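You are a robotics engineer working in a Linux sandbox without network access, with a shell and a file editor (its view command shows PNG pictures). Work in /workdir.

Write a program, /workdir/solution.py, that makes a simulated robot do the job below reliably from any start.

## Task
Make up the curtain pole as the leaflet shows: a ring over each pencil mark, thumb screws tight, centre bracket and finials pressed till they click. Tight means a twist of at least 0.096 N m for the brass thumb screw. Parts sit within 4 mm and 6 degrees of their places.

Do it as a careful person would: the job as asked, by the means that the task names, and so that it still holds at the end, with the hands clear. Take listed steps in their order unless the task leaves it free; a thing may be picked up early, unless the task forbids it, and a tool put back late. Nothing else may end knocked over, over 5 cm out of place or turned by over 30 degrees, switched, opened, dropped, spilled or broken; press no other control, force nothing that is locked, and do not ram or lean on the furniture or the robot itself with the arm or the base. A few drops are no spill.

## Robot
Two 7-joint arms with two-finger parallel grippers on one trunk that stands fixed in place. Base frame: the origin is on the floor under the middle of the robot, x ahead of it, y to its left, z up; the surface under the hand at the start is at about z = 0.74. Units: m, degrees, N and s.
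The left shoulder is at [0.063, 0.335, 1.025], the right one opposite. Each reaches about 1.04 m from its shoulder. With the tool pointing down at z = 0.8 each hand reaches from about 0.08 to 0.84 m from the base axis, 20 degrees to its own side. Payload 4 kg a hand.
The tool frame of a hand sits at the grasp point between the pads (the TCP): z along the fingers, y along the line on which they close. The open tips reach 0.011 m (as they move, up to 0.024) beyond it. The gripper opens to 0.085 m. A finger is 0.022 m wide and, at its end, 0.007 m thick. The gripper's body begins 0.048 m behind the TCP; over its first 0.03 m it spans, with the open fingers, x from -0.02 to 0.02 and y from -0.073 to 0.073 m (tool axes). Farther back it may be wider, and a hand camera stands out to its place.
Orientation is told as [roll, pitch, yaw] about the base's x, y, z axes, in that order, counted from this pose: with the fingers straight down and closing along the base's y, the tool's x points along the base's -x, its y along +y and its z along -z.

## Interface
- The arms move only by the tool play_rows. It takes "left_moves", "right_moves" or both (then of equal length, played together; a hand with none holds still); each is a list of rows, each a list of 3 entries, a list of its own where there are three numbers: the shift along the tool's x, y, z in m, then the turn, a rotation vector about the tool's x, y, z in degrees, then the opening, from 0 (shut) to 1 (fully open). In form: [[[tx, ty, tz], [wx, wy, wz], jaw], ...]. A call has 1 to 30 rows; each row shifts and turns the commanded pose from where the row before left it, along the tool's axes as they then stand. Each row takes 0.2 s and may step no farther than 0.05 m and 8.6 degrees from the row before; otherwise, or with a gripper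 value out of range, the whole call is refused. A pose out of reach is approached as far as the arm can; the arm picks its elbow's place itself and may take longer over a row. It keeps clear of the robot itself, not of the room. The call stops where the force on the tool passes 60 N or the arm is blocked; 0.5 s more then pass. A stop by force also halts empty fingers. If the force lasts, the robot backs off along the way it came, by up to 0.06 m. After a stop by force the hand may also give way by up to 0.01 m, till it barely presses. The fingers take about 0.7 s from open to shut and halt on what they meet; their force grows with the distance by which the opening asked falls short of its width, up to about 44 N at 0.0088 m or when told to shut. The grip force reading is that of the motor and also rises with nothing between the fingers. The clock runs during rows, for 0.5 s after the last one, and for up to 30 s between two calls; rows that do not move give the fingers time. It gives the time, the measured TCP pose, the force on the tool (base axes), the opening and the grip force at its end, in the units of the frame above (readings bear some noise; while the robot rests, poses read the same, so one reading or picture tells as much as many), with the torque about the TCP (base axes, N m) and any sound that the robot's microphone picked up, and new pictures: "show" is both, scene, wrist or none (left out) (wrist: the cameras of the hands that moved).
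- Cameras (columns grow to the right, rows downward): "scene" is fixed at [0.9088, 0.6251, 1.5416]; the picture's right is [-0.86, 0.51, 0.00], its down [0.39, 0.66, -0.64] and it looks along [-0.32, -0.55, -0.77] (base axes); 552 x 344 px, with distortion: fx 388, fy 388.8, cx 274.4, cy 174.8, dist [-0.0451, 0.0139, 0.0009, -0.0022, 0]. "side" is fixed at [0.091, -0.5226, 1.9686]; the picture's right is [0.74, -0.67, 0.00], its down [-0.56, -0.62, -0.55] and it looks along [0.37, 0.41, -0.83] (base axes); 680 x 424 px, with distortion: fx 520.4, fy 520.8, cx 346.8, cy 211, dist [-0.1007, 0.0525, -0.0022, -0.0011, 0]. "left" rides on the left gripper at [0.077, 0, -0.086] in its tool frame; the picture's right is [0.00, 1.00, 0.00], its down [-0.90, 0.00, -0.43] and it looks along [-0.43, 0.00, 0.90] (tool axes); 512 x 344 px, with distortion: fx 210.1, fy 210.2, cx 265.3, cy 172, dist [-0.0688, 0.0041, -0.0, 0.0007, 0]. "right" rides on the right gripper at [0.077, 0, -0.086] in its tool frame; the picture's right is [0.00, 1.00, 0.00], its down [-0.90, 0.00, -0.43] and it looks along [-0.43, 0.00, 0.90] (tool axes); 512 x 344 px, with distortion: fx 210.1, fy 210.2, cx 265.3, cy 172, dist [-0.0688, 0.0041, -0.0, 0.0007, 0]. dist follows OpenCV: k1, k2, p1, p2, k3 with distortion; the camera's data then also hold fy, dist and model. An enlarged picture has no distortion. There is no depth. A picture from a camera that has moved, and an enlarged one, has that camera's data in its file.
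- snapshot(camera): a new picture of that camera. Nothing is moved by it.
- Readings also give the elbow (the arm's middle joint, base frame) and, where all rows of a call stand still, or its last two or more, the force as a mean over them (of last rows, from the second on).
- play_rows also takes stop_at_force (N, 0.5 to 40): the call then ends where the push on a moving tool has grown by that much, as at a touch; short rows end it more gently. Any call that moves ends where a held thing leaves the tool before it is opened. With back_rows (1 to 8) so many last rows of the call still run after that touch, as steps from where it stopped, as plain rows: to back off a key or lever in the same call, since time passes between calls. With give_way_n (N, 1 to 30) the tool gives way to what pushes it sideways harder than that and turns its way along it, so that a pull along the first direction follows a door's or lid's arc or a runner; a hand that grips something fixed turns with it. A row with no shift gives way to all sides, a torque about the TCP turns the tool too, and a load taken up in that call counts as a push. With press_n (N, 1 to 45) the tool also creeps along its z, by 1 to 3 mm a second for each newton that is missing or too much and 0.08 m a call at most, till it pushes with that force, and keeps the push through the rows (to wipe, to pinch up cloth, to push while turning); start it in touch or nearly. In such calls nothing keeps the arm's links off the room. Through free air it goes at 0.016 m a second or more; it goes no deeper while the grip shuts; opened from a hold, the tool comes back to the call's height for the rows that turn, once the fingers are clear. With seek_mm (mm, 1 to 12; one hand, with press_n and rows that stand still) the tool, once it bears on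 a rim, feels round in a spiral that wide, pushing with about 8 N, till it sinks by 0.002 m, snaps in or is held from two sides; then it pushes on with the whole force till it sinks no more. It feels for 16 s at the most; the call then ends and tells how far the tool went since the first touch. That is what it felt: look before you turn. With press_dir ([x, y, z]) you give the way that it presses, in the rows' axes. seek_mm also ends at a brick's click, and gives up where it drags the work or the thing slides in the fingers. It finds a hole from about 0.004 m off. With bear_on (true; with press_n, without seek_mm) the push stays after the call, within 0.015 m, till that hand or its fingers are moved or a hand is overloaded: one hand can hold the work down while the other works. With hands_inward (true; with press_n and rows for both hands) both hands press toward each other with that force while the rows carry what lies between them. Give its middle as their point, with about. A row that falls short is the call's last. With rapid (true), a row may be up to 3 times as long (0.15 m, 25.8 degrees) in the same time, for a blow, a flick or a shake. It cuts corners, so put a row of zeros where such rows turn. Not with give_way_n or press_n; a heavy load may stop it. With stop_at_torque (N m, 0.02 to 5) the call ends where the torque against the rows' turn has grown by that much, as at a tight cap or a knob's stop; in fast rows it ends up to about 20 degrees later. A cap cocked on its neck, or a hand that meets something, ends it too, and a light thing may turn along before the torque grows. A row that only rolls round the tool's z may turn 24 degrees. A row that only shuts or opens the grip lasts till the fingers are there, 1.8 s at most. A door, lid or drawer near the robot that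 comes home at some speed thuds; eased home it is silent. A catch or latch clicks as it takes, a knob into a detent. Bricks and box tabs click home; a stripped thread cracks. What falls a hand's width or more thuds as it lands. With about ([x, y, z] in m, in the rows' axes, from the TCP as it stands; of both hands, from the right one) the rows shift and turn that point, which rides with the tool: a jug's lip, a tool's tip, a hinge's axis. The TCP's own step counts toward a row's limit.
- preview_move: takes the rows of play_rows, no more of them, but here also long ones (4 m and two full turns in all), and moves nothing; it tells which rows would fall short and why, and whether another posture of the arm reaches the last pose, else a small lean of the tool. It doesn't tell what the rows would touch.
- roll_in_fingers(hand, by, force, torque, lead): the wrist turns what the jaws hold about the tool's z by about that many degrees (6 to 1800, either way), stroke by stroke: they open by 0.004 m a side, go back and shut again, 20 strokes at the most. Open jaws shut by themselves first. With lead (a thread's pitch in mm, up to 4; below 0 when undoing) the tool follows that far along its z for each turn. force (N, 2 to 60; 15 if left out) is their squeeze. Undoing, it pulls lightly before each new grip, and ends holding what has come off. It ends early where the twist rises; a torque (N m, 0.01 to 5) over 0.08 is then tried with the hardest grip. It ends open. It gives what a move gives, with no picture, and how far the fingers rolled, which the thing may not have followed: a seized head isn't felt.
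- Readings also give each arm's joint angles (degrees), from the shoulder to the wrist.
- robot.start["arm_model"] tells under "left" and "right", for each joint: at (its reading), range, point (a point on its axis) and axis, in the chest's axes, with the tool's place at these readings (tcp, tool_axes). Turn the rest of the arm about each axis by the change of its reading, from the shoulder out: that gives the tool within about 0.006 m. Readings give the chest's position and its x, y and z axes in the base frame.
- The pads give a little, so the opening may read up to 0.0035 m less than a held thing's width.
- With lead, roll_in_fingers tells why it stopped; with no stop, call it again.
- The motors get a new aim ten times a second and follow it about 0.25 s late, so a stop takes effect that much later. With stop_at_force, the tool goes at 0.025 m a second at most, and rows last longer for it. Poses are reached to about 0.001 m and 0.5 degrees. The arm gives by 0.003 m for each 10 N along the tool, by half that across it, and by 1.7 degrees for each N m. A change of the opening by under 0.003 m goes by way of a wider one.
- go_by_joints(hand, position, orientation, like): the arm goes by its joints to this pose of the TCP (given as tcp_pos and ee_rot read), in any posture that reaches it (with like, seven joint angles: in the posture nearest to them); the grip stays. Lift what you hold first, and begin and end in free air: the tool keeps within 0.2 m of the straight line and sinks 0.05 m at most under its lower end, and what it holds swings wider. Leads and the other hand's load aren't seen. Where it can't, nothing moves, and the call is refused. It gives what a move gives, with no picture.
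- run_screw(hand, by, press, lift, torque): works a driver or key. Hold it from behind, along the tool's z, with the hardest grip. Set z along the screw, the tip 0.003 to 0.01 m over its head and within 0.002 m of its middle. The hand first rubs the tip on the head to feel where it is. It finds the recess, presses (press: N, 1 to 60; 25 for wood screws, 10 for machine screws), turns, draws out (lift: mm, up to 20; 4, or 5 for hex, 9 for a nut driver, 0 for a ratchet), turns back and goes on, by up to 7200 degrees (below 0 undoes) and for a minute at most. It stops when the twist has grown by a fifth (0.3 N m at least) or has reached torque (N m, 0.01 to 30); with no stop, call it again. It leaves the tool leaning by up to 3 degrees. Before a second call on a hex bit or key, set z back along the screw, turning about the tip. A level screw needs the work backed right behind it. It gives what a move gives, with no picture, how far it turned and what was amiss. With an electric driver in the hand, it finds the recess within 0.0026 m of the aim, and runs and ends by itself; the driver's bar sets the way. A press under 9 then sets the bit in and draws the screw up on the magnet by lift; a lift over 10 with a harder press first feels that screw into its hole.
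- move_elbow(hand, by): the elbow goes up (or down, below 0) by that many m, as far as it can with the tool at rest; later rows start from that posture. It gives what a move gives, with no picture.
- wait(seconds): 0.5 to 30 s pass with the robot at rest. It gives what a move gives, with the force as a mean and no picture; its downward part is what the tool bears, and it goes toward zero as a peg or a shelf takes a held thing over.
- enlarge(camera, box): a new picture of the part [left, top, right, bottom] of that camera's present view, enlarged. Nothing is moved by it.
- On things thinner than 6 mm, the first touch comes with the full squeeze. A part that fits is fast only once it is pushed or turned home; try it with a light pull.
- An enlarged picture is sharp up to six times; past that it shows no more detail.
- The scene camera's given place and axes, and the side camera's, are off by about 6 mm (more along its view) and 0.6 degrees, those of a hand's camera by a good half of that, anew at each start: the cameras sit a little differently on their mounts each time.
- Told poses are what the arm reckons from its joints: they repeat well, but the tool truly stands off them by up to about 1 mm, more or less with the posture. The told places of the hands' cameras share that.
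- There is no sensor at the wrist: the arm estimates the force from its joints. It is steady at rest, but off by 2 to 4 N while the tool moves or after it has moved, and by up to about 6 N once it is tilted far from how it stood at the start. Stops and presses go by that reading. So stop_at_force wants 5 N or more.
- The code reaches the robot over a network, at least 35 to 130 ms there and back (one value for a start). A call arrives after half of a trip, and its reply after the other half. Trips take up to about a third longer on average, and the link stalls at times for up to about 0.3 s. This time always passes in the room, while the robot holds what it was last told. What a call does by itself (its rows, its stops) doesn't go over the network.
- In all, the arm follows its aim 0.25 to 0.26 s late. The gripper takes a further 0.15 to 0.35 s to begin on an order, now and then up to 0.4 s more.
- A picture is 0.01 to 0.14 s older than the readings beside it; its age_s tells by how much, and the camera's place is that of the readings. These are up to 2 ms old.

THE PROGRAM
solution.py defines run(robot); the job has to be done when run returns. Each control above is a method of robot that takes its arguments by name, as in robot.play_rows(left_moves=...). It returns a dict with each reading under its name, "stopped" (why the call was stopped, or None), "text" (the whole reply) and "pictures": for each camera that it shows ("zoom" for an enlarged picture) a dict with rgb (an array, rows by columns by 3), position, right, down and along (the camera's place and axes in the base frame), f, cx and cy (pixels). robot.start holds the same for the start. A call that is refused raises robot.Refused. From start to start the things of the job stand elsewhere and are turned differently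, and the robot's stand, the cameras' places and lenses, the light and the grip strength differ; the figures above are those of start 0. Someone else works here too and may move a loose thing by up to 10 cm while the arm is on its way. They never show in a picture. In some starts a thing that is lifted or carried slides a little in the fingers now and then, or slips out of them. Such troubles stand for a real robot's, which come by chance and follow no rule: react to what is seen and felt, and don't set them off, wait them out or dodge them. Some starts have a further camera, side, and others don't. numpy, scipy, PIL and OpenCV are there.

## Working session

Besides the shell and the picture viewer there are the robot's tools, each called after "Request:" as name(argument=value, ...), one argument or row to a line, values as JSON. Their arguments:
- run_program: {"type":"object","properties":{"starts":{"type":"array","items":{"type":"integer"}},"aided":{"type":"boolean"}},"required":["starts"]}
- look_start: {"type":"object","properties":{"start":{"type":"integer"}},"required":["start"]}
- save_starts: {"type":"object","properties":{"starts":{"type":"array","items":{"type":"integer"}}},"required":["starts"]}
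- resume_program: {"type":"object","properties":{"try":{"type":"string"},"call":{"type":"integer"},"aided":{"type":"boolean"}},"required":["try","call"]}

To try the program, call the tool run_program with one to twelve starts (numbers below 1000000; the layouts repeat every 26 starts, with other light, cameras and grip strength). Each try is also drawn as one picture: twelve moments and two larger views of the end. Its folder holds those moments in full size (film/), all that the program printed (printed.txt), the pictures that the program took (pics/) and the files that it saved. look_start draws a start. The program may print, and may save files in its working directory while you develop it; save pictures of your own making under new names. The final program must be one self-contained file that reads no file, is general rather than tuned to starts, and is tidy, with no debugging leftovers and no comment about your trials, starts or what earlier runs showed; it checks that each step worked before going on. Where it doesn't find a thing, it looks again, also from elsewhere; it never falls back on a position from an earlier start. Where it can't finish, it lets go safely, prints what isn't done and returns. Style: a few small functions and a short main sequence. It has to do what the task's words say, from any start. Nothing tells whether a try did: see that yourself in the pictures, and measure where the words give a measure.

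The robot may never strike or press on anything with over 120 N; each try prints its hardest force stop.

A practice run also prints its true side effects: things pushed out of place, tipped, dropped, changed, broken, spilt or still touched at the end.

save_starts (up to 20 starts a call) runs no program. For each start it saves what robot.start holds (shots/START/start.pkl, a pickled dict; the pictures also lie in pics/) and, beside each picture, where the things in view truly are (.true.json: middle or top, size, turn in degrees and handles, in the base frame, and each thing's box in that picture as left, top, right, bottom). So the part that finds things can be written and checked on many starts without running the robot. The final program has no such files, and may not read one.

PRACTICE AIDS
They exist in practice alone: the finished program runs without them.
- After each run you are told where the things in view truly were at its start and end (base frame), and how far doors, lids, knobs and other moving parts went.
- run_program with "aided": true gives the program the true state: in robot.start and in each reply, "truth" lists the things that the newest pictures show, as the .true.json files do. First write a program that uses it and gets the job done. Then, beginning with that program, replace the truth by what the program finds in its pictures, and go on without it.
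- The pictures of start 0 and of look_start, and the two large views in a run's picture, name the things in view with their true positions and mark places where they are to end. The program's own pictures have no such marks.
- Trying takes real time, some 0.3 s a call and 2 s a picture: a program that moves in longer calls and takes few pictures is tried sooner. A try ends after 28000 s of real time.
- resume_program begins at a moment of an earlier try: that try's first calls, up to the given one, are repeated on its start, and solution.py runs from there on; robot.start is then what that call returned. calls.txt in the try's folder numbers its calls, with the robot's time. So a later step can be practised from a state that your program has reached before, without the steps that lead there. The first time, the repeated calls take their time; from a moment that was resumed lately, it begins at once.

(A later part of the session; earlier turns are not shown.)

```bash
cd /workdir/dev; cat h_hold.py
```

```text
# ---------------------------------------------------------------- planning how to take and bring parts

class Grip:
    """A tool pose in a part's frame: the tips reach `beyond` the point, which lies `aside` of the pads' middle."""

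    def __init__(self, point, heading, lean, width, beyond, aside=0.0):
        self.pose = pose(point) @ leaning(heading, lean) @ shift(-aside, 0, beyond - tip_reach(width))
        self.width, self.wide, self.eased, self.lift = width, min(width + 0.014, FULL_GAP), width + 0.008, 0.06

    def leaving(self, tool):
        """Tool poses that lift the part; one that cannot be lifted far is then drawn back."""
        lifted = shift(z=self.lift) @ tool
        return [lifted] + [lifted @ shift(z=-0.06)] * (self.lift < 0.05)

    def coming(self, T):
        """Tool poses and openings for taking the part from T."""
        tool = T @ self.pose
        leaving = self.leaving(tool)
        return [tool @ shift(z=-0.07), tool] + leaving, [self.wide] + [self.width] * len(leaving)

    def bringing(self, path, S):
        """Tool poses and openings for taking the part, turned by S, along a path from above, and leaving it there."""
        tools = [T @ S @ self.pose for T in path]
        return [shift(z=0.04) @ tools[0]] + tools + [tools[-1] @ shift(z=-0.06)], [self.width] * len(path) + [self.eased]

    def from_above(self, T, turned):
        """Those turns of a part at T with which the hand points downward and stays over the table."""
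        heights, balls = (T @ turned @ self.pose)[:, 2], hand_balls(self.width)
        return turned[(heights[:, 2] < -0.15) & (heights[:, 3] + (heights[:, :3] @ balls[:, :3].T - balls[:, 3]).min(1) > TABLE)]


def pinch(frame, lean, width, depth, lift=0.06):
    """A grip with the corners of the pads, which close along a frame's y and reach this deep under its origin."""
    inset = max(depth, 0.0022) / (abs(np.sin(np.radians(lean))) + np.cos(np.radians(lean)))
    grip = Grip((0, 0, max(0.0022 - depth, 0)), 0, lean, width, inset, np.sign(lean) * (inset - 0.011))
    grip.pose, grip.lift = frame @ grip.pose, lift
    return grip


def turns(axis, step):
    return np.array([turn(axis, a) for a in range(0, 360, step)])


# Grips in order of preference; the later ones also suit a part that lies on its side or stands on its head.
# Spare grips serve only to move a part to where it can be taken better.
# Waists (a frame with y across the part, and the width there) are where it can be pinched however it lies.
ACROSS, RING_WIDTH = turn(Z, 90), 2 * (RING_RADIUS + RING_WIRE)
CENTRE.grips = ([Grip((0, 0, 0.068), 0, lean, 0.072, 0.016) for lean in (32, 42, 20, 52, 62, 5)]
                + [Grip((0, 0, 0.068), 0, lean, 0.072, 0.005) for lean in (60, 122)])
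CENTRE.spare = [Grip((0, 0, 0.068), 0, lean, 0.072, 0.004) for lean in (90, -90, -60, -125)]
CENTRE.waists = [(shift(z=0.068), 0.072), (shift(z=0.068) @ ACROSS, 0.025), (shift(z=0.036), 0.014), (shift(z=0.036) @ ACROSS, 0.014)]
POLE.grips = [Grip((0, 0.09, 0), -90, lean, 0.016, beyond)
              for lean, beyond in ((30, 0.008), (15, 0.008), (0, 0.008), (15, 0.003), (0, 0.0055))]
POLE.waists = [(shift(y=y) @ ACROSS, 0.016) for y in (0.1, 0.06, 0.14, 0.02, 0.18)]
SCREW.grips = ([Grip((0, 0, 0.0115), 0, lean, 0.02, 0.0, -0.011) for lean in (45, 55, 35)]
               + [Grip((0, 0, 0.0115), 0, 0, 0.02, 0.0), Grip((0, 0, 0.0145), 0, 55, 0.02, 0.002),
                  Grip((0, 0, 0.0085), 0, -120, 0.02, 0.003)])
SCREW.waists = [(shift(z=0.016), 0.02), (shift(z=0.011) @ turn(X, 90), 0.022)]
RING.grips = ([Grip((0, 0, 0), 0, lean, 0.005, -0.0145) for lean in (55, 65)]
              + [Grip((0, 0, 0), 0, lean, 0.005, beyond, aside) for lean, beyond, aside in
                 ((42, -0.0125, 0.012), (30, -0.0085, 0.02), (18, -0.006, 0.023))])
RING.spare = [pinch(turn(Y, roll) @ ACROSS @ turn(Y, -90), lean, RING_WIDTH, depth) for depth in (0.005, 0.0022)
              for lean in (-35, 0, -50) for roll in (0, 30, -30, 60, -60, 120, -120, 150, -150, 180)]
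RING.waists = [(turn(Y, roll) @ ACROSS, RING_WIDTH) for roll in (0, 20, -20, 40, -40, 60, -60)]
END.grips = ([Grip((0, 0, 0.031), 0, lean, 0.014, 0.010) for lean in (62, 70, 55)]
             + [Grip((0, 0, 0.06), 0, lean, 0.014, 0.012) for lean in (5, 25, 40)]
             + [Grip((0, 0, 0.031), heading, 62, 0.014, 0.005) for heading in (0, 90)])
END.spare = [Grip((0, 0, 0.066), 90, lean, 0.0274, 0.009) for lean in (20, 40)]
END.waists = [(shift(z=0.031), 0.014), (shift(z=0.031) @ ACROSS, 0.014), (shift(z=0.066), 0.014), (shift(z=0.066) @ ACROSS, 0.0274)]
FINIAL.grips = ([Grip((0, 0, 0.0335), 0, lean, 0.0325, 0.013) for lean in (-35, -45, 68, 55, -25, 30, 5)]
                + [Grip((0, 0, 0.0335), 0, lean, 0.0325, 0.007) for lean in (-50, 55)])
FINIAL.waists = [(shift(z=0.0335) @ turn(X, skew), 0.0325) for skew in (0, 25, -25)]
CENTRE.turns = END.turns = RING.turns = turns(Z, 180)
SCREW.turns = FINIAL.turns = turns(Z, 15)
POLE.turns = turns(Y, 10)

Way = collections.namedtuple("Way", "cost arm grip path there here thing", defaults=(None,) * 6)
NO_WAY = Way(np.inf)
CLEARANCE = shift(z=0.003)       # a part may be let go this far over its resting place if the fingers are in the way


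def ranked(ways):
    return sorted((way for way in ways if np.isfinite(way.cost)), key=first)


def dearer(way, cost):
    return way._replace(cost=way.cost + cost)


def cheapest(ways, extend=lambda way: way):
    """The cheapest of these ways once they are extended, which only ever adds to their cost."""
    best = NO_WAY
    for way in ranked(ways):
        if way.cost < best.cost:
            best = min(best, extend(way), key=first)
    return best


def easiest(arm, moves, obstacles):
    """The least cost among these moves (each its tool poses and openings), and which move has it."""
    lowest = [(min(tools, key=lambda T: T[2, 3]), openings[0]) for tools, openings in moves]
    rough = [strain_at(arm.side, T) if T[2, 2] < -0.15 and gaps_to(obstacles, moved_balls(T, hand_balls(gap))).min() > 0
             else np.inf for T, gap in lowest]
    best = (np.inf, 0)
    for k in np.argsort(rough):
        if rough[k] < best[0]:
            best = min(best, (arm.cost(*moves[k], obstacles), k))
    return best


def free_spots(cell, others):
    """A few points on the table, between the two arms, with the most room around them."""
    grid = [(x, y) for x in np.arange(0.54, 0.8, 0.02) for y in np.arange(-0.36, 0.37, 0.02) if cell.on_table(x, y)]
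    room = [gaps_to(others, np.array([[x, y, TABLE + 0.01, 0]])).min() for x, y in grid]
    merit = [min(r, 0.075) - 0.08 * abs(y) - 0.1 * abs(x - 0.64) for r, (x, y) in zip(room, grid)]
    spots = []
    for k in np.argsort(merit)[::-1]:
        if room[k] > 0.03 and all(np.hypot(*np.subtract(grid[k], spot)) > 0.09 for spot in spots):
            spots.append(grid[k])
    return spots[:5]


def slots_for(cell, kind):
    return [T for holder in cell.loose({RING: RACK, POLE: CRADLE}.get(kind)) for T in slots_of(holder)]


def in_slot(thing, slot):
    return np.linalg.norm(apply(slot, thing.kind.middle) - thing.middle) < 0.02


def resting_places(cell, thing):
    """For each way in which the thing can rest, the poses in which it may be set down for a new grip."""
    kind, others = thing.kind, boxes_of([t for t in cell.things if t is not thing])
    slots = [T for T in slots_for(cell, kind) if not any(in_slot(t, T) for t in cell.loose(kind))]
    slots += [T @ END_FOR_END for T in slots if kind is POLE]
    spots = free_spots(cell, others)
    places = [[standing(x, y, TABLE, yaw) @ rest @ shift(*-kind.middle) for x, y in spots for yaw in yaws(kind, rest, 30)]
              for rest in kind.rests]
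    return [slots] + [[T for T in poses if gaps_to(others, moved_balls(T, kind.balls)).min() > 0.01
                       and all(cell.on_table(x, y) for x, y, _ in apply(T, kind.corners))] for poses in places]


class Planner:
    """Ways of moving one thing. A way begins as an arm and a grip; taking the thing and bringing it add to its cost."""

    def __init__(self, cell, thing):
        self.cell, self.thing, self.kind, self.obstacles = cell, thing, thing.kind, cell.obstacles([thing])
        self.usual = self.rated(self.kind.grips, 0, 0.4)
        self.every = self.usual + self.rated(self.kind.spare, 3, 0.1)

    def rated(self, grips, least, rise):
        return [Way(least + rise * k, arm, grip) for k, grip in enumerate(grips) for arm in self.cell.arms.values()]

    def pinches(self):
        """Grips for the thing just as it lies: on each of its waists that is about level, from any side
        from which the fingers stay off the rest of it."""
        T, kind, body = self.thing.pose, self.kind, points_within(self.kind) + self.kind.middle
        overhead = moved_balls([shift(z=z) @ T for z in (0.02, 0.04, 0.06)], kind.balls)
        lift = 0.06 if gaps_to(self.obstacles, overhead).min() > 0 else 0.012
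        frames = [(min(kind.turns @ waist, key=lambda F: abs((T @ F)[2, 1])), width) for waist, width in kind.waists]
        for (frame, width), depth, lean, side in itertools.product(
                frames, (0.0022, -0.0015) if kind is RING else (0.01, 0.005), (0, 20, 40, 55, 68, -20), turns(Z, 180)):
            up = (T @ frame)[2]
            grip = pinch(frame @ turn(Y, np.degrees(np.arctan2(up[0], up[2]))) @ side, lean, width, depth, lift)
            hand = moved_balls(grip.pose, hand_balls(width))
            if abs(up[1]) < 0.5 and (cdist(hand[:, :3], body).min(1) > hand[:, 3] - 0.0005).all():
                yield grip

    def any_way(self):
        return self.every + self.rated(self.pinches(), 6, 0.02)

    def taken(self, way, T):
        turned = way.grip.from_above(T, self.kind.turns)
        cost, k = easiest(way.arm, [way.grip.coming(T @ S) for S in turned], self.obstacles)
        cost += self.cell.variety * self.cell.chance.random()
        return dearer(way, cost)._replace(here=turned[k], thing=self.thing) if np.isfinite(cost) else NO_WAY

    def brought(self, way, path):
        turned = way.grip.from_above(path[-1], self.kind.turns) if way.grip else []
        cost, k = easiest(way.arm, [way.grip.bringing(path, S) for S in turned], self.obstacles)
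        return dearer(way, cost)._replace(there=turned[k], path=path) if np.isfinite(cost) else NO_WAY

    def way_from(self, T, ways):
        return cheapest(ways, lambda way: self.taken(way, T))

    def by_relay(self, ends, places, relays):
        """The first leg of a way on which the thing is set down and taken anew, up to so many times,
        until it can go on by one of the ways `ends`."""
        starts = ranked(self.taken(way, self.thing.pose) for way in self.any_way())
        for _ in range(relays if starts else 0):
            stops = [ranked(Way(self.way_from(T, ends).cost, path=[CLEARANCE @ T]) for T in poses) for poses in places]
            best = cheapest(sum(stops, []), lambda stop: dearer(
                cheapest(starts, lambda way: self.brought(way, stop.path)), stop.cost))
            if best is not NO_WAY:
                return best
            onward = ranked(dearer(self.brought(way, stop.path), stop.cost)
                            for some in stops for stop in some[:12] for way in self.every)
            ends = {(way.arm, way.grip): way for way in onward[::-1]}.values()
        return NO_WAY


def plan(cell, kind, path, arms):
    """How to begin bringing a loose part of this kind along the path: straight there, or first to a resting place."""
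    planners = [Planner(cell, thing) for thing in cell.loose(kind)]
    expect(planners, f"no {kind.name} is to be seen")
    ends = ranked(planners[0].brought(way, path) for way in planners[0].usual if way.arm in arms)
    best = cheapest(p.way_from(p.thing.pose, ends) for p in planners)
    if best.cost > 40 and ends:
        relays = (p.by_relay(ends, resting_places(cell, p.thing), 3) for p in planners)
        best = cheapest([best, dearer(next((way for way in relays if way is not NO_WAY), NO_WAY), 20)])
    return best


# ---------------------------------------------------------------- taking, carrying and leaving parts

def holds(arm):
    return max(0.0015, arm.grip.width - 0.0045) < arm.gap < arm.grip.width + 0.003


def check_grip(arm):
    expect(holds(arm), f"the {arm.side} hand does not hold the part")


def close_on(arm, thing, grip, hold):
    """Come to a thing from 7 cm off, steering by the camera, and shut the fingers with the tool at `hold` on it."""
    arm.open_to(max(grip.wide, 0.05))
    expect(see_standing(arm, thing, 0.012), f"the {thing.kind.name} is not where it was")
    arm.open_to(grip.wide)
    arm.go(thing.pose @ hold @ shift(z=-0.05), thing.pose @ hold)
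    expect(see_standing(arm, thing, 0.004), f"the {thing.kind.name} is not between the fingers")
    arm.settle(thing.pose @ hold)
    if thing.kind is RING and abs(thing.pose[2, 1]) > 0.97:      # it lies flat: the tips have to graze what it lies on
        tips = moved_balls(arm.pose, hand_balls(grip.width))
        arm.move(shift(z=min(thing.pose[2, 3] - RING_WIRE - 0.0018 - (tips[:, 2] - tips[:, 3]).min(), 0)) @ arm.aim)
    arm.open_to(0)
    arm.grip = grip
    check_grip(arm)
    see_standing(arm, thing, 0.002)


def grasp(way):
    arm, thing = way.arm, way.thing
    arm.other.park()
    arm.travel(*way.grip.coming(thing.pose @ way.here)[0])
    close_on(arm, thing, way.grip, way.here @ way.grip.pose)
    thing.pose = thing.pose @ way.here @ inv(way.there)
    thing.ride(arm)


def check_load(arm):
    check_grip(arm)
    expect(see_load(arm), f"the {arm.load.kind.name} has shifted in the fingers")


def let_go(arm, carrier, local):
    thing = arm.load
    arm.open_to(arm.grip.eased)
    thing.carrier, thing.local, arm.lane = carrier, local, []
    arm.go(arm.pose @ shift(z=-0.06))


def set_down(arm, T):
    """Lower the load to the resting place under T; a rack or cradle there is looked at first."""
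    check_grip(arm)
    seen, T = see_load(arm), inv(CLEARANCE) @ T
    for holder in arm.cell.loose(RACK) + arm.cell.loose(CRADLE):
        if any(apart(T, slot)[0] < 0.002 for slot in slots_of(holder)):
            in_holder = inv(holder.pose) @ T
            see_standing(arm, holder, 0.004)
            T = holder.pose @ in_holder
    height = 0.024 if seen else 0.045
    arm.settle(shift(z=height) @ T @ inv(arm.load.local))
    arm.move(shift(z=-height - 0.001) @ arm.aim, speed=0.02, stop_at_force=7)
    arm.load.rivals = [T]
    let_go(arm, None, T)


def carry(way):
    arm, lane = way.arm, way.grip.bringing(way.path, way.there)[0]
    grasp(way)
    arm.go(*way.grip.leaving(arm.aim), speed=0.08)
    check_grip(arm)
    arm.travel(*lane)
    check_grip(arm)
    arm.lane = lane[:-1]


def put_away(arm):
    """Set the load, if there is one, down wherever that can be done with the present grip."""
    thing, grip = arm.load, copy.copy(arm.grip)
    if thing is None:
        return None
    grip.pose = inv(thing.local)
    for poses in resting_places(arm.cell, thing):
        poses = [CLEARANCE @ T @ S for T in poses for S in thing.kind.turns]
        moves = [grip.bringing([T], UPRIGHT) for T in poses]
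        cost, k = easiest(arm, moves, arm.cell.obstacles())
        if np.isfinite(cost):
            arm.other.park()
            arm.travel(*moves[k][0])
            return set_down(arm, poses[k])
    raise Trouble(f"nowhere to set the {thing.kind.name} down")


def make_room(cell):
    """Parts that the growing work would hem in are first moved to where the hands can get at them."""
    work = Thing(WORK, np.eye(4))
    work.carrier = cell.batten
    for thing in [t for kind in (POLE, SCREW, RING, END, FINIAL) for t in cell.loose(kind)]:
        if any(in_slot(thing, slot) for slot in slots_for(cell, thing.kind)):
            continue
        now = Planner(cell, thing)
        cell.things.append(work)
        later, places = Planner(cell, thing), resting_places(cell, thing)
        cell.things.remove(work)
        if later.way_from(thing.pose, later.every).cost > now.way_from(thing.pose, now.any_way()).cost + 12:
            way = now.by_relay(now.every, places, 1)
            if way is not NO_WAY:
                carry(way)
                set_down(way.arm, way.path[0])


def note_loss(arm):
    """A part that slipped out while it was being fitted may have stayed on the work; any other has to be found anew."""
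    cell, lost = arm.cell, arm.load
    arm.open_to(arm.gap + 0.01)
    lost.ride(cell.batten)
    lost.missing = True
    if lost.place is not None and abs(lost.local[2, 3] - lost.place[2, 3]) < 0.012 and arm.lane:
        lost.local = shift(y=lost.local[1, 3] - lost.place[1, 3]) @ lost.place
    else:
        cell.things.remove(lost)


def back_off(arm):
    """Take a hand out of the work: with a load, by the way it came; without, straight back."""
    cell, arm.aim = arm.cell, arm.pose
    if arm.load and not holds(arm):
        note_loss(arm)
    if arm.load and arm.load.fast:
        let_go(arm, cell.batten, arm.load.place)
    elif not arm.load:
        if arm.gap > 0.002 and arm.opening == 0:
            arm.open_to(arm.gap + 0.01)
        if gaps_to(cell.obstacles(), moved_balls(arm.pose, arm.balls())).min() < 0.008:
            arm.move(arm.pose @ shift(z=-0.05), speed=0.05, stop_at_force=15)
    elif arm.lane:
        legs = [min(apart(arm.pose, T)[0] for T in along_path(leg, 0.002)) for leg in zip(arm.lane, arm.lane[1:])]
        offset = np.argmin(np.round(legs, 3))
        arm.move(*arm.lane[offset::-1], speed=0.05, stop_at_force=15)
    arm.lane = []


def recover(cell):
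    """After a trouble: free both hands, see anew where everything is, set down what is still held, and clear the work."""
    for arm in sorted(cell.arms.values(), key=lambda arm: arm.load is None):
        back_off(arm)
    with contextlib.suppress(Trouble):       # the right arm may have to make way first
        cell.arms["left"].park()
    if cell.batten:
        take_stock(cell, overview_pictures(cell))
    for arm in cell.arms.values():
        put_away(arm)
    settle_doubts(cell, [CENTRE, POLE, SCREW, RING, END, FINIAL])
    make_room(cell)


def tip_poses(T, leans):
    """Tool poses with the shut finger tips on a frame's origin, coming down its z."""
    return [T @ Grip((0, 0, 0), heading, lean, 0, 0, -0.009 * (lean > 0)).pose for lean in leans for heading in range(0, 360, 30)]


def ways_out(cell, thing, obstacles):
    """Shifts by which a lying part can slide or roll without meeting anything; the one that frees it most comes first."""
    balls, found = moved_balls(thing.pose, thing.kind.balls), []
    least = np.minimum(gaps_to(obstacles, balls), 0.002) - 0.001
    for step in turns(Z, 30)[:, :3, 0] * (0.024 if thing.kind in (POLE, SCREW, FINIAL) else 0.05):
        swept = moved_balls([pose(share * step) for share in (0.3, 0.6, 1)], balls)
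        if (gaps_to(obstacles, swept) > least).all() and cell.on_table(*(thing.middle + 2 * step)[:2]):
            gaps = gaps_to(obstacles, moved_balls([pose(step), pose(step + 0.03 * Z)], balls))
            found.append((np.exp(-gaps / 0.025).sum() + 10 * abs(thing.middle[0] + step[0] - 0.64), pose(step)))
    return [step for _, step in sorted(found, key=first)]


def drag_out(cell, thing):
    """Draw a lying part that no grip can take a little way into the open, with the shut finger tips on its top."""
    obstacles, heights = cell.obstacles([thing]), apply(thing.pose, np.vstack(thing.kind.solids))[:, 2]
    tips = tip_poses(shift(*thing.middle[:2], heights.max() + 0.002), (0, 20, 35, 50, 65))
    for step in ways_out(cell, thing, obstacles) if np.ptp(heights) < 0.045 else []:
        moves = [([T @ shift(z=-0.06), T, step @ T, step @ T @ shift(z=-0.06)], [0, 0, 0]) for T in tips]
        (cost, k), arm = min(((easiest(arm, moves, obstacles), arm) for arm in cell.arms.values()), key=first)
        if np.isfinite(cost):
            arm.other.park()
            arm.open_to(0)
            arm.travel(*moves[k][0])
            arm.settle(shift(z=0.003) @ tips[k])
            arm.move(shift(z=-0.016) @ arm.aim, speed=0.01, stop_at_force=5)
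            arm.move(shift(z=-0.0015) @ arm.aim, shift(z=-0.0015) @ step @ arm.aim, speed=0.02, stop_at_force=15)
            return arm.go(step @ tips[k], moves[k][0][-1], speed=0.05)
    return None


def fetch(cell, kind, path, arms=None):
    """Bring a loose part of this kind to above the start of a path to its place; gives the arm that holds it."""
    for _ in range(5):
        places = [cell.batten.pose @ T for T in path]
        way = plan(cell, kind, places, arms or list(cell.arms.values()))
        if way is NO_WAY:
            drag_out(cell, cell.loose(kind)[0])
            break
        carry(way)
        if way.path is places:
            way.thing.place = path[-1]
            check_load(way.arm)
            check_batten(way.arm, path[0][1, 3])
            check_reach(way.arm, path)
            return way.arm
        set_down(way.arm, way.path[0])
    raise Trouble(f"no good grip on the {kind.name}")


def tool_for(arm, local):
    """The tool pose that puts the load at this pose on the batten."""
    return arm.cell.batten.pose @ local @ inv(arm.load.local)


def check_reach(arm, path):
    """The load may sit in the fingers otherwise than was planned: the hand must still be able to bring it along its path."""
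    tools = [tool_for(arm, T) for T in path]
    gaps = gaps_to(arm.cell.obstacles(), moved_balls(along_path(tools), hand_balls(arm.grip.width)))
    log('    REACH', round(arm.strains(tools)[1].min(), 1), round(gaps.min() * 1000, 1))
    expect(np.isfinite(arm.strains(tools)[1].min()) and gaps.min() > -0.002, f"the {arm.load.kind.name} is held awry")


def on_batten(cell, thing):
    return inv(cell.batten.pose) @ thing.pose


def line_up(arm, local):
    """Bring the load to this pose on the batten, look at both from there, and trim."""
    arm.go(tool_for(arm, local))
    check_load(arm)
    check_batten(arm, local[1, 3])
    arm.settle(tool_for(arm, local))
```

```bash
cd /workdir/dev; cat i_steps.py
```

```text
# ---------------------------------------------------------------- places on the batten (end is 1 or -1, along its y)

POLE_START, POLE_END, SLEEVE_MIDDLE, SHOE_STOP = 0.002, 0.204, 0.02, 0.1945
DROOP = 2.3          # degrees by which a half pole hangs in the centre bracket until its end bracket carries it
THREAD, THREAD_LENGTH = 6 * 360, 0.006     # from a thumb screw's first touch to its seat
FLUTES = 24
HANGING = POLE_RADIUS + RING_WIRE - RING_RADIUS


def facing(end):
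    return turn(Z, 90 - 90 * end)


def sleeve(end):
    """The frame about which a half pole tilts; y points to the pole's tip."""
    return facing(end) @ shift(0, SLEEVE_MIDDLE, POLE_AXIS)


def pole_place(end, droop=0.0):
    return sleeve(end) @ turn(X, -droop) @ shift(y=POLE_START - SLEEVE_MIDDLE)


def screw_place(end, to_go=0.0):
    return shift(0, SLEEVE_MIDDLE * end, POLE_AXIS + POLE_RADIUS + THREAD_LENGTH * to_go / THREAD)


def around(pole, y, drop=0.0):
    """The place of a ring that is around a seated pole, at this distance along the batten."""
    start, along = pole.local[:3, 3], pole.local[:3, 1]
    return pose(start + along * (y - start[1]) / along[1] + drop * Z)


def seated_at(cell, kind, place):
    middle = pose(kind.middle)
    return next((t for t in cell.seated(kind) if apart(t.place @ middle, place @ middle)[0] < 0.012), None)


def pole_at(cell, end):
    return seated_at(cell, POLE, pole_place(end))


def arm_at(cell, end):
    return cell.arms["left" if end > 0 else "right"]


def rehang_rings(cell, end):
    """The rings follow their half pole."""
    pole = pole_at(cell, end)
    for ring in cell.seated(RING):
        if ring.place[1, 3] * end > 0:
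            ring.local, ring.place = (around(pole, T[1, 3], HANGING) for T in (ring.local, ring.place))


def check_pole(arms, end, droop_spread=0.3):
    """Look at a seated half pole, which has some play in its sleeve."""
    cell = arms[0].cell
    pole, swung = pole_at(cell, end), [turn(Z, degrees * e) for degrees in (1.2, 2.4) for e in ENDS]
    pictures = [arm.look(apply(pole.pose, box((0, 130, 0), (16, 180, 16)))) for arm in arms]
    fits = fits_from(pictures, pole, (0.4, 2, 0.4, droop_spread, 0, 1), cell.batten.pose @ sleeve(end), swung)
    pole.missing = not accept(pole, *fits[0])
    expect(not pole.missing, "the half pole is not in its place")
    rehang_rings(cell, end)


# ---------------------------------------------------------------- pressing, holding down and checking

def hand_boxes(T, gap):
    """The room that a hand takes, roughly."""
    return [(T @ shift(x, 0, z), size) for x, z, size in (
        (0, 0.005, (0.03, gap + 0.03, 0.045)), (0, -0.05, (0.042, 0.6 * gap + 0.085, 0.07)),
        (0, -0.2, (0.088, 0.088, 0.24)), (0.07, -0.135, (0.07, 0.09, 0.125)))]


def bring_tips(arm, points, direction, beside):
    """Bring the shut fingers just short of one of these points of the work, to push along a direction (batten
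    frame), clear of the other hand at the poses `beside`. Gives the poses by which to go back."""
    cell = arm.cell
    toward = [cell.batten.pose @ pose(point, Rotation.align_vectors(direction, -Z)[0].as_matrix()) for point in points]
    tips = [tip for T in toward for tip in tip_poses(T @ shift(z=0.007), (0, 20, 35, 50))]
    moves = [([T @ shift(z=-0.06), T, T], [0, 0]) for T in tips]
    room = [(T, np.add(size, 0.04)) for tool in beside for T, size in hand_boxes(tool, arm.other.gap)]
    cost, k = easiest(arm, moves, cell.obstacles(more=room))
    expect(np.isfinite(cost), "no room to press on the work")
    arm.open_to(0)
    arm.travel(*moves[k][0])
    arm.go(moves[k][0][-1])
    return moves[k][0][1::-1]


@contextlib.contextmanager
def held_down(arm, end, beside=()):
    """While this arm pushes along the batten at one end, the other holds it down toward the other end."""
    helper = arm.other
    points = [(0, -0.238 * end, PLATE_TOP), (-0.02, -0.238 * end, PLATE_TOP), (-0.028, -0.13 * end, 0.022)]
    back = bring_tips(helper, points, -Z, [arm.pose, *beside])
    helper.bear_down(25)
    try:
        yield
    finally:
        helper.move(shift(z=0.03) @ helper.pose)
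        helper.aim = helper.pose
    helper.go(back[-1])


def press_till_click(arm, part, direction, forces):
    """Press along a direction, harder each time, until the part has been heard to click."""
    for newtons in forces:
        if not part.fast:
            arm.push(direction, newtons)


def push_with_tips(arm, part, point, direction, forces):
    """Push a seated part home by a point of it: gently, and then with these forces until it clicks."""
    back = bring_tips(arm, [apply(part.local, point)], direction, [arm.other.pose])
    arm.cell.pressed = part
    arm.push(direction, 8, slack=0.012 + apart(part.local, part.place)[0])
    press_till_click(arm, part, direction, forces)
    arm.go(*back)


def push_inward(cell, part, point, end, forces=()):
    arm = arm_at(cell, end)
    arm.park()
    with held_down(arm, end):
        push_with_tips(arm, part, point, -end * Y, forces)


def look_over(cell, y):
    """Bring the nearer hand's camera before this place along the batten; gives the arm."""
    target = apply(cell.batten.pose, (0, y, 0.07))
    arm = arm_at(cell, target[1] + 0.06)
    arm.other.park()
    view = viewpoint(target, yaw_of(cell.batten.pose), 55, 0.22)
    if np.any(np.greater(apart(arm.pose, view), (0.05, 10))):
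        arm.travel(view)
    return arm


def sits(arm, part, lenient=False):
    """Whether a part is seen within 3 mm of its place along the batten, near it otherwise, and hardly turned."""
    middle = apply(part.place, part.kind.middle)
    check_batten(arm, middle[1])
    picture = arm.look(apply(part.pose, part.kind.corners), 0.012)
    spread = (1.5, 3, 1, 3, 0, 5) if part.kind is RING else (1.5, 3, 1, 1, 1, 1)
    frame = arm.cell.batten.pose @ pose(apply(part.local, part.kind.middle))
    part.missing = not accept(part, *fits_from([picture], part, spread, frame, NEARBY)[0])
    expect(not part.missing, f"the {part.kind.name} is not to be seen in its place")
    sure = part.kind is not RING or see_seam(picture, part)
    error, degrees = apply(part.local, part.kind.middle) - middle, apart(part.local, part.place)[1]
    log('    PLACE', part.kind.name, sure, np.round(error * 1000, 1), np.round(rotvec(part.local @ inv(part.place)), 1))
    return abs(error[1]) < 0.003 and np.linalg.norm(error) < 0.007 and (degrees < 15 if lenient else degrees < 5 and sure)


def confirm(cell, part, mend):
    """Look at a part that has been left on the batten, and mend its seat if need be.
    A ring that is still slightly rolled after that does not hold up the job."""
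    for tries_left in (3, 2, 1, 0):
        if sits(look_over(cell, apply(part.place, part.kind.middle)[1]), part, part.kind is RING and not tries_left):
            part.local = part.place
            return
        expect(tries_left, f"the {part.kind.name} is not in its place")
        mend()


def slide_in(arm, start, home, direction, newtons):
    """Slide the load from one pose on the batten to another, a little past it, and see that it got there."""
    arm.cell.pressed = arm.load
    for _ in range(3):
        line_up(arm, start)
        arm.move(tool_for(arm, pose(0.003 * direction) @ home), speed=0.025, stop_at_force=newtons)
        if arm.load.fast:
            return
        check_batten(arm, home[1, 3])
        check_grip(arm)
        see_load(arm)
        log('    SHORT', (home[:3, 3] - on_batten(arm.cell, arm.load)[:3, 3]) * 1000)
        if (home[:3, 3] - on_batten(arm.cell, arm.load)[:3, 3]) @ direction < 0.003:
            return
    raise Trouble(f"the {arm.load.kind.name} does not go in")


# ---------------------------------------------------------------- the leaflet's steps
# Each step does what is still to be done of it, and then looks at the result.

def fit_centre_bracket(cell):
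    home = shift(z=PLATE_TOP)
    if not seated_at(cell, CENTRE, home):
        start = shift(z=0.022) @ home
        arm = fetch(cell, CENTRE, [start, home])
        slide_in(arm, start, shift(z=0.003) @ home, -Z, 8)
        press_till_click(arm, arm.load, -Z, (12, 20))
        let_go(arm, cell.batten, home)
    bracket = seated_at(cell, CENTRE, home)

    def press():
        push_with_tips(look_over(cell, 0), bracket, (0, 0, BLOCK_TOP - PLATE_TOP), -Z, (15, 28, 40))

    confirm(cell, bracket, press)
    if not bracket.fast:
        press()
    expect(bracket.fast, "the centre bracket has not clicked")


def fit_pole(cell, end):
    home = pole_place(end)
    if not pole_at(cell, end):
        start = home @ shift(y=0.042)
        arm = fetch(cell, POLE, [start, home], [arm_at(cell, end)])
        with held_down(arm, end, [tool_for(arm, home)]):
            slide_in(arm, start, home, -end * Y, 14)
            arm.load.place = pole_place(end, DROOP)
            let_go(arm, cell.batten, arm.load.place)
    pole = pole_at(cell, end)
    confirm(cell, pole, lambda: push_inward(cell, pole, (0, 0.216, 0), end))


def start_screw(cell, end):
    """Stand a thumb screw in its hole and give it the first part of a turn."""
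    resting = screw_place(end, THREAD)
    start = shift(z=0.009) @ resting
    arm = fetch(cell, SCREW, [start, resting, resting @ turn(Z, -20), resting @ turn(Z, -40)])
    arm.load.place = screw_place(end)
    for _ in range(3):
        line_up(arm, start)
        arm.move(tool_for(arm, shift(z=-0.005) @ resting), speed=0.01, stop_at_force=5)
        height = on_batten(cell, arm.load)[2, 3] - resting[2, 3]
        log('    screw rests at', height * 1000)
        if height < 0.0014:
            break
    arm.move(*[tool_for(arm, shift(z=height - 0.002) @ resting @ turn(Z, -a)) for a in range(0, 41, 8)])
    let_go(arm, cell.batten, screw_place(end, THREAD - 40))


def flute_phase(picture, screw):
    """Where the flutes of a screw's knob stand, as an angle in which a whole turn is one flute."""
    a = np.linspace(0, 2 * np.pi, 240, endpoint=False)
    rim = np.stack([np.c_[r * np.cos(a), r * np.sin(a), np.full(len(a), 0.0217)] for r in (0.0085, 0.009, 0.0095)])
    uv = picture.pixels(apply(picture.view @ screw.pose, rim))
    level = np.log(picture.colours(uv).sum(2) + 10)
    level -= ndimage.uniform_filter1d(level, len(a) // FLUTES, mode="wrap")
    return np.degrees(np.angle(np.sum(level * ~picture.under(picture.blind, uv) * np.exp(1j * FLUTES * a))))


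def swings(cell, end, heading, grip, degrees):
    """Tool poses that turn a seated screw clockwise, about this heading of the hand."""
    steps = np.linspace(degrees / 2, -degrees / 2, int(degrees / 8.4) + 2)
    return [cell.batten.pose @ screw_place(end) @ turn(Z, heading + a) @ grip.pose for a in steps]


def stroke(arm, tools):
    """Grip the knob, turn it through these tool poses, let go and swing back."""
    arm.open_to(0)
    expect(abs(arm.gap - SCREW.grips[0].width) < 0.003, "the fingers have missed the thumb screw")
    arm.move(*tools[1:], spin=45)
    arm.opening = 0.028
    arm.play(arm.still() + arm.rows(tools[-2::-1], 0.1, 45))


def see_knob(arm, screw):
    """Follow the batten, which may shift a little under the strokes, by the knob between the fingers."""
    picture = arm.look(apply(screw.pose, (0, 0, 0.018)), 0.02)
    local = screw.local
    screw.missing = not accept(screw, *fit([picture], screw, (5, 5, 0.1, 0.1, 0.1, 0), 0.007))
    expect(not screw.missing, "the thumb screw is not in its hole")
    drift, phase = screw.pose @ inv(local) @ inv(arm.cell.batten.pose), flute_phase(picture, screw)
    arm.cell.batten.pose, screw.local = drift @ arm.cell.batten.pose, local
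    return phase


def reach_knob(cell, screw, end):
    """Bring a hand over a screw's knob; gives the arm, and the heading and grip that suit the strokes."""
    choices = [(arm, heading, grip) for arm in cell.arms.values() for heading in range(-60, 61, 15) for grip in SCREW.grips[:3]]
    moves = [swings(cell, end, heading, grip, 80)[::2] for _, heading, grip in choices]
    obstacles = cell.obstacles([screw])
    costs = [c[0].cost([m[0] @ shift(z=-0.06)] + m, [0.028] * len(m), obstacles) for c, m in zip(choices, moves)]
    expect(np.isfinite(min(costs)), "no room to turn the thumb screw")
    (arm, heading, grip), tools = choices[np.argmin(costs)], moves[np.argmin(costs)]
    arm.other.park()
    arm.travel(tools[0] @ shift(z=-0.06), *tools)
    arm.open_to(0.034)
    check_batten(arm, 0)
    see_knob(arm, screw)
    arm.go(swings(cell, end, heading, grip, 80)[0])
    return arm, heading, grip


def tighten_screw(cell, screw, end):
    """Turn a started screw with long strokes to near its seat, then with short ones until the pads, at their
    hardest grip, slip on the knob twice running: that takes about twice the twist that counts as tight."""
    arm, heading, grip = reach_knob(cell, screw, end)
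    to_go = min((screw.local[2, 3] - screw.place[2, 3]) / THREAD_LENGTH, 1) * THREAD
    for count in range(int(to_go - 100) // 80):
        if count % 6 == 0:
            see_knob(arm, screw)
            arm.settle(swings(cell, end, heading, grip, 80)[0])
        stroke(arm, swings(cell, end, heading, grip, 80))
        screw.local = screw_place(end, to_go - 80 * (count + 1))
    slips, short = 0, 1.5 * 360 / FLUTES
    arm.go(*swings(cell, end, heading + 25, grip, 30), swings(cell, end, heading, grip, short)[0])
    phase = see_knob(arm, screw)
    for _ in range(int(1.2 * THREAD / short)):
        arm.settle(swings(cell, end, heading, grip, short)[0])
        stroke(arm, swings(cell, end, heading, grip, short))
        before, phase = phase, see_knob(arm, screw)
        slips = slips + 1 if abs((phase - before + 180) % 360 - 180) < 50 else 0
        log('    flute', round((phase - before) % 360), slips)
        if slips == 2:
            screw.local, screw.fast = screw.place, True
            break
    arm.go(arm.aim @ shift(z=-0.06))
    expect(screw.fast, "the thumb screw does not get tight")


def fit_screw(cell, end):
    if not seated_at(cell, SCREW, screw_place(end)):
        start_screw(cell, end)
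    screw = seated_at(cell, SCREW, screw_place(end))
    if not screw.fast:
        tighten_screw(cell, screw, end)
    confirm(cell, screw, lambda: tighten_screw(cell, screw, end))
    pole_at(cell, end).fast = True


def lower_ring(arm, end, y, drop=0.0):
    """Take the ring, which is around the pole, to this place along it, and let it go once it bears on the pole.
    Let go above the pole or to one side of it, it would roll, and its eyelet would not hang straight down."""
    pole = pole_at(arm.cell, end)
    arm.go(tool_for(arm, around(pole, y, drop)), speed=0.08)
    check_load(arm)
    check_batten(arm, y)
    check_pole([arm], end)
    bearing = around(pole, y, HANGING - 0.001)
    check_reach(arm, [around(pole, y, drop), bearing])
    arm.go(tool_for(arm, bearing), speed=0.02)
    for _ in range(4):
        error = inv(bearing) @ on_batten(arm.cell, arm.load)
        roll = rotvec(error)[1] + np.degrees(error[0, 3] / (RING_RADIUS - RING_WIRE))
        log('    READY', np.round(error[:3, 3] * 1000, 2), np.round(rotvec(error), 1), round(roll, 1))
        if abs(roll) < 1.2 and abs(error[1, 3]) < 0.0012 and abs(error[2, 3]) < 0.0006:
            break
        arm.trim(tool_for(arm, bearing))
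    arm.load.place = around(pole, y, HANGING)
    let_go(arm, arm.cell.batten, arm.load.place)


def shift_ring(cell, ring, end, y):
    """Ease a ring that hangs amiss just off the pole, and hang it anew; whatever happens, it is left on the pole."""
    pole, drop = pole_at(cell, end), HANGING + 0.0025
    path = [cell.batten.pose @ T for T in (ring.local, around(pole, ring.local[1, 3], drop), around(pole, y, drop))]
    planner = Planner(cell, ring)
    ways = ranked(planner.brought(planner.taken(way, ring.pose), path) for way in planner.usual)
    way = cheapest(way for way in ways if np.allclose(way.here, way.there))
    expect(way is not NO_WAY, "no room to shift the ring")
    grasp(way)
    try:
        way.arm.go(tool_for(way.arm, around(pole, on_batten(cell, ring)[1, 3], drop)), speed=0.03)
        lower_ring(way.arm, end, y, drop)
    finally:
        if way.arm.load:
            let_go(way.arm, cell.batten, on_batten(cell, ring))


def hang_ring(cell, end, mark):
    pole, y = pole_at(cell, end), mark * end
    if not seated_at(cell, RING, around(pole, y, HANGING)):
        arm = fetch(cell, RING, [around(pole, 0.24 * end), around(pole, y), around(pole, y, HANGING + 0.0006)])
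        check_pole([arm], end)
        arm.go(tool_for(arm, around(pole, 0.24 * end)))
        lower_ring(arm, end, y)
    ring = seated_at(cell, RING, around(pole, y, HANGING))
    confirm(cell, ring, lambda: shift_ring(cell, ring, end, y))


@contextlib.contextmanager
def held_level(arm, end, beside):
    """While this arm works at the pose `beside`, the other takes the drooping pole between two rings and levels it."""
    cell, helper, pole = arm.cell, arm.other, pole_at(arm.cell, end)
    point = np.array([0, (MARKS[0] + MARKS[1]) / 2 - POLE_START, 0])
    holds = [pose(point) @ turn(Y, -roll * end) @ Grip((0, 0, 0), -90, -skew, 0.016, 0.008).pose
             for skew in (15, 0, 30) for roll in (70, 55, 40)]
    moves = [([pole.pose @ hold @ shift(z=-0.06), pole.pose @ hold], [0.03]) for hold in holds]
    cost, k = easiest(helper, moves, cell.obstacles([pole], hand_boxes(beside, arm.gap)))
    expect(np.isfinite(cost), "no room to lift the half pole")
    helper.open_to(0.03)
    helper.travel(*moves[k][0])
    check_pole([helper, arm], end, 0.5)
    helper.settle(pole.pose @ holds[k])
    for opening in (0.0215, 0.018, 0.0145, 0):       # by steps, since a jerk would roll the rings
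        helper.open_to(opening)
    in_hand = inv(helper.pose) @ pole.pose
    pole.pose = helper.pose @ shift(y=-apply(in_hand, point)[1]) @ in_hand
    for _ in range(3):
        pivot, in_hand = cell.batten.pose @ sleeve(end), inv(helper.pose) @ pole.pose
        lift = pose(R=Rotation.align_vectors(Y, (inv(pivot) @ pole.pose)[:3, 1])[0].as_matrix())
        helper.settle(pivot @ lift @ inv(pivot) @ helper.pose)
        pole.pose = helper.pose @ in_hand
        check_pole([helper, arm], end, 1)
        if apart(around(pole, POLE_END * end), shift(0, POLE_END * end, POLE_AXIS))[0] < 0.001:
            break
    yield
    helper.open_to(0.03)
    helper.go(helper.pose @ shift(z=-0.06))


def slide_into_shoe(arm, end, start, home):
    """Lower the end bracket onto the batten beyond the pole's tip, and slide it over the pole into its shoe."""
    for _ in range(3):
        line_up(arm, start)
        arm.move(tool_for(arm, shift(z=-0.008) @ start), speed=0.008, stop_at_force=6)
        sunk = on_batten(arm.cell, arm.load)[2, 3] - PLATE_TOP - 0.0005
        arm.move(tool_for(arm, shift(0, -0.003 * end, sunk) @ home), speed=0.02, stop_at_force=10)
        check_batten(arm, 0.17 * end)
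        check_grip(arm)
        if on_batten(arm.cell, arm.load)[1, 3] * end < SHOE_STOP + 0.008:
            return
        arm.go(tool_for(arm, shift(z=-0.004) @ start), speed=0.04)
    raise Trouble("the end bracket does not go into its shoe")


def fit_end_bracket(cell, end):
    home = shift(0, SHOE_STOP * end, PLATE_TOP)
    if not seated_at(cell, END, home):
        start = shift(0, 0.04 * end, 0.004) @ home
        beyond = shift(y=0.016 * end) @ start
        arm = fetch(cell, END, [beyond, start, shift(z=-0.004) @ start, home], [arm_at(cell, end)])
        with held_level(arm, end, tool_for(arm, home)):
            arm.go(tool_for(arm, beyond))
            slide_into_shoe(arm, end, start, home)
        let_go(arm, cell.batten, home)
    bracket, pole = seated_at(cell, END, home), pole_at(cell, end)
    pole.local = pole.place = pole_place(end, 0.3)
    rehang_rings(cell, end)
    confirm(cell, bracket, lambda: push_inward(cell, bracket, (0, 0.007 * end, 0.02), end))


def fit_finial(cell, end):
    home = facing(end) @ shift(0, POLE_END, POLE_AXIS) @ turn(X, -90)
    if not seated_at(cell, FINIAL, home):
        start = home @ shift(z=0.022)
        arm = fetch(cell, FINIAL, [start, home], [arm_at(cell, end)])
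        with held_down(arm, end, [tool_for(arm, home)]):
            slide_in(arm, start, home @ shift(z=0.003), -end * Y, 8)
            press_till_click(arm, arm.load, -end * Y, (10, 14))
            let_go(arm, cell.batten, home)
    finial = seated_at(cell, FINIAL, home)

    def press():
        push_inward(cell, finial, (0, 0, 0.05), end, (12, 18))

    confirm(cell, finial, press)
    if not finial.fast:
        press()
    expect(finial.fast, "the finial has not clicked")
```

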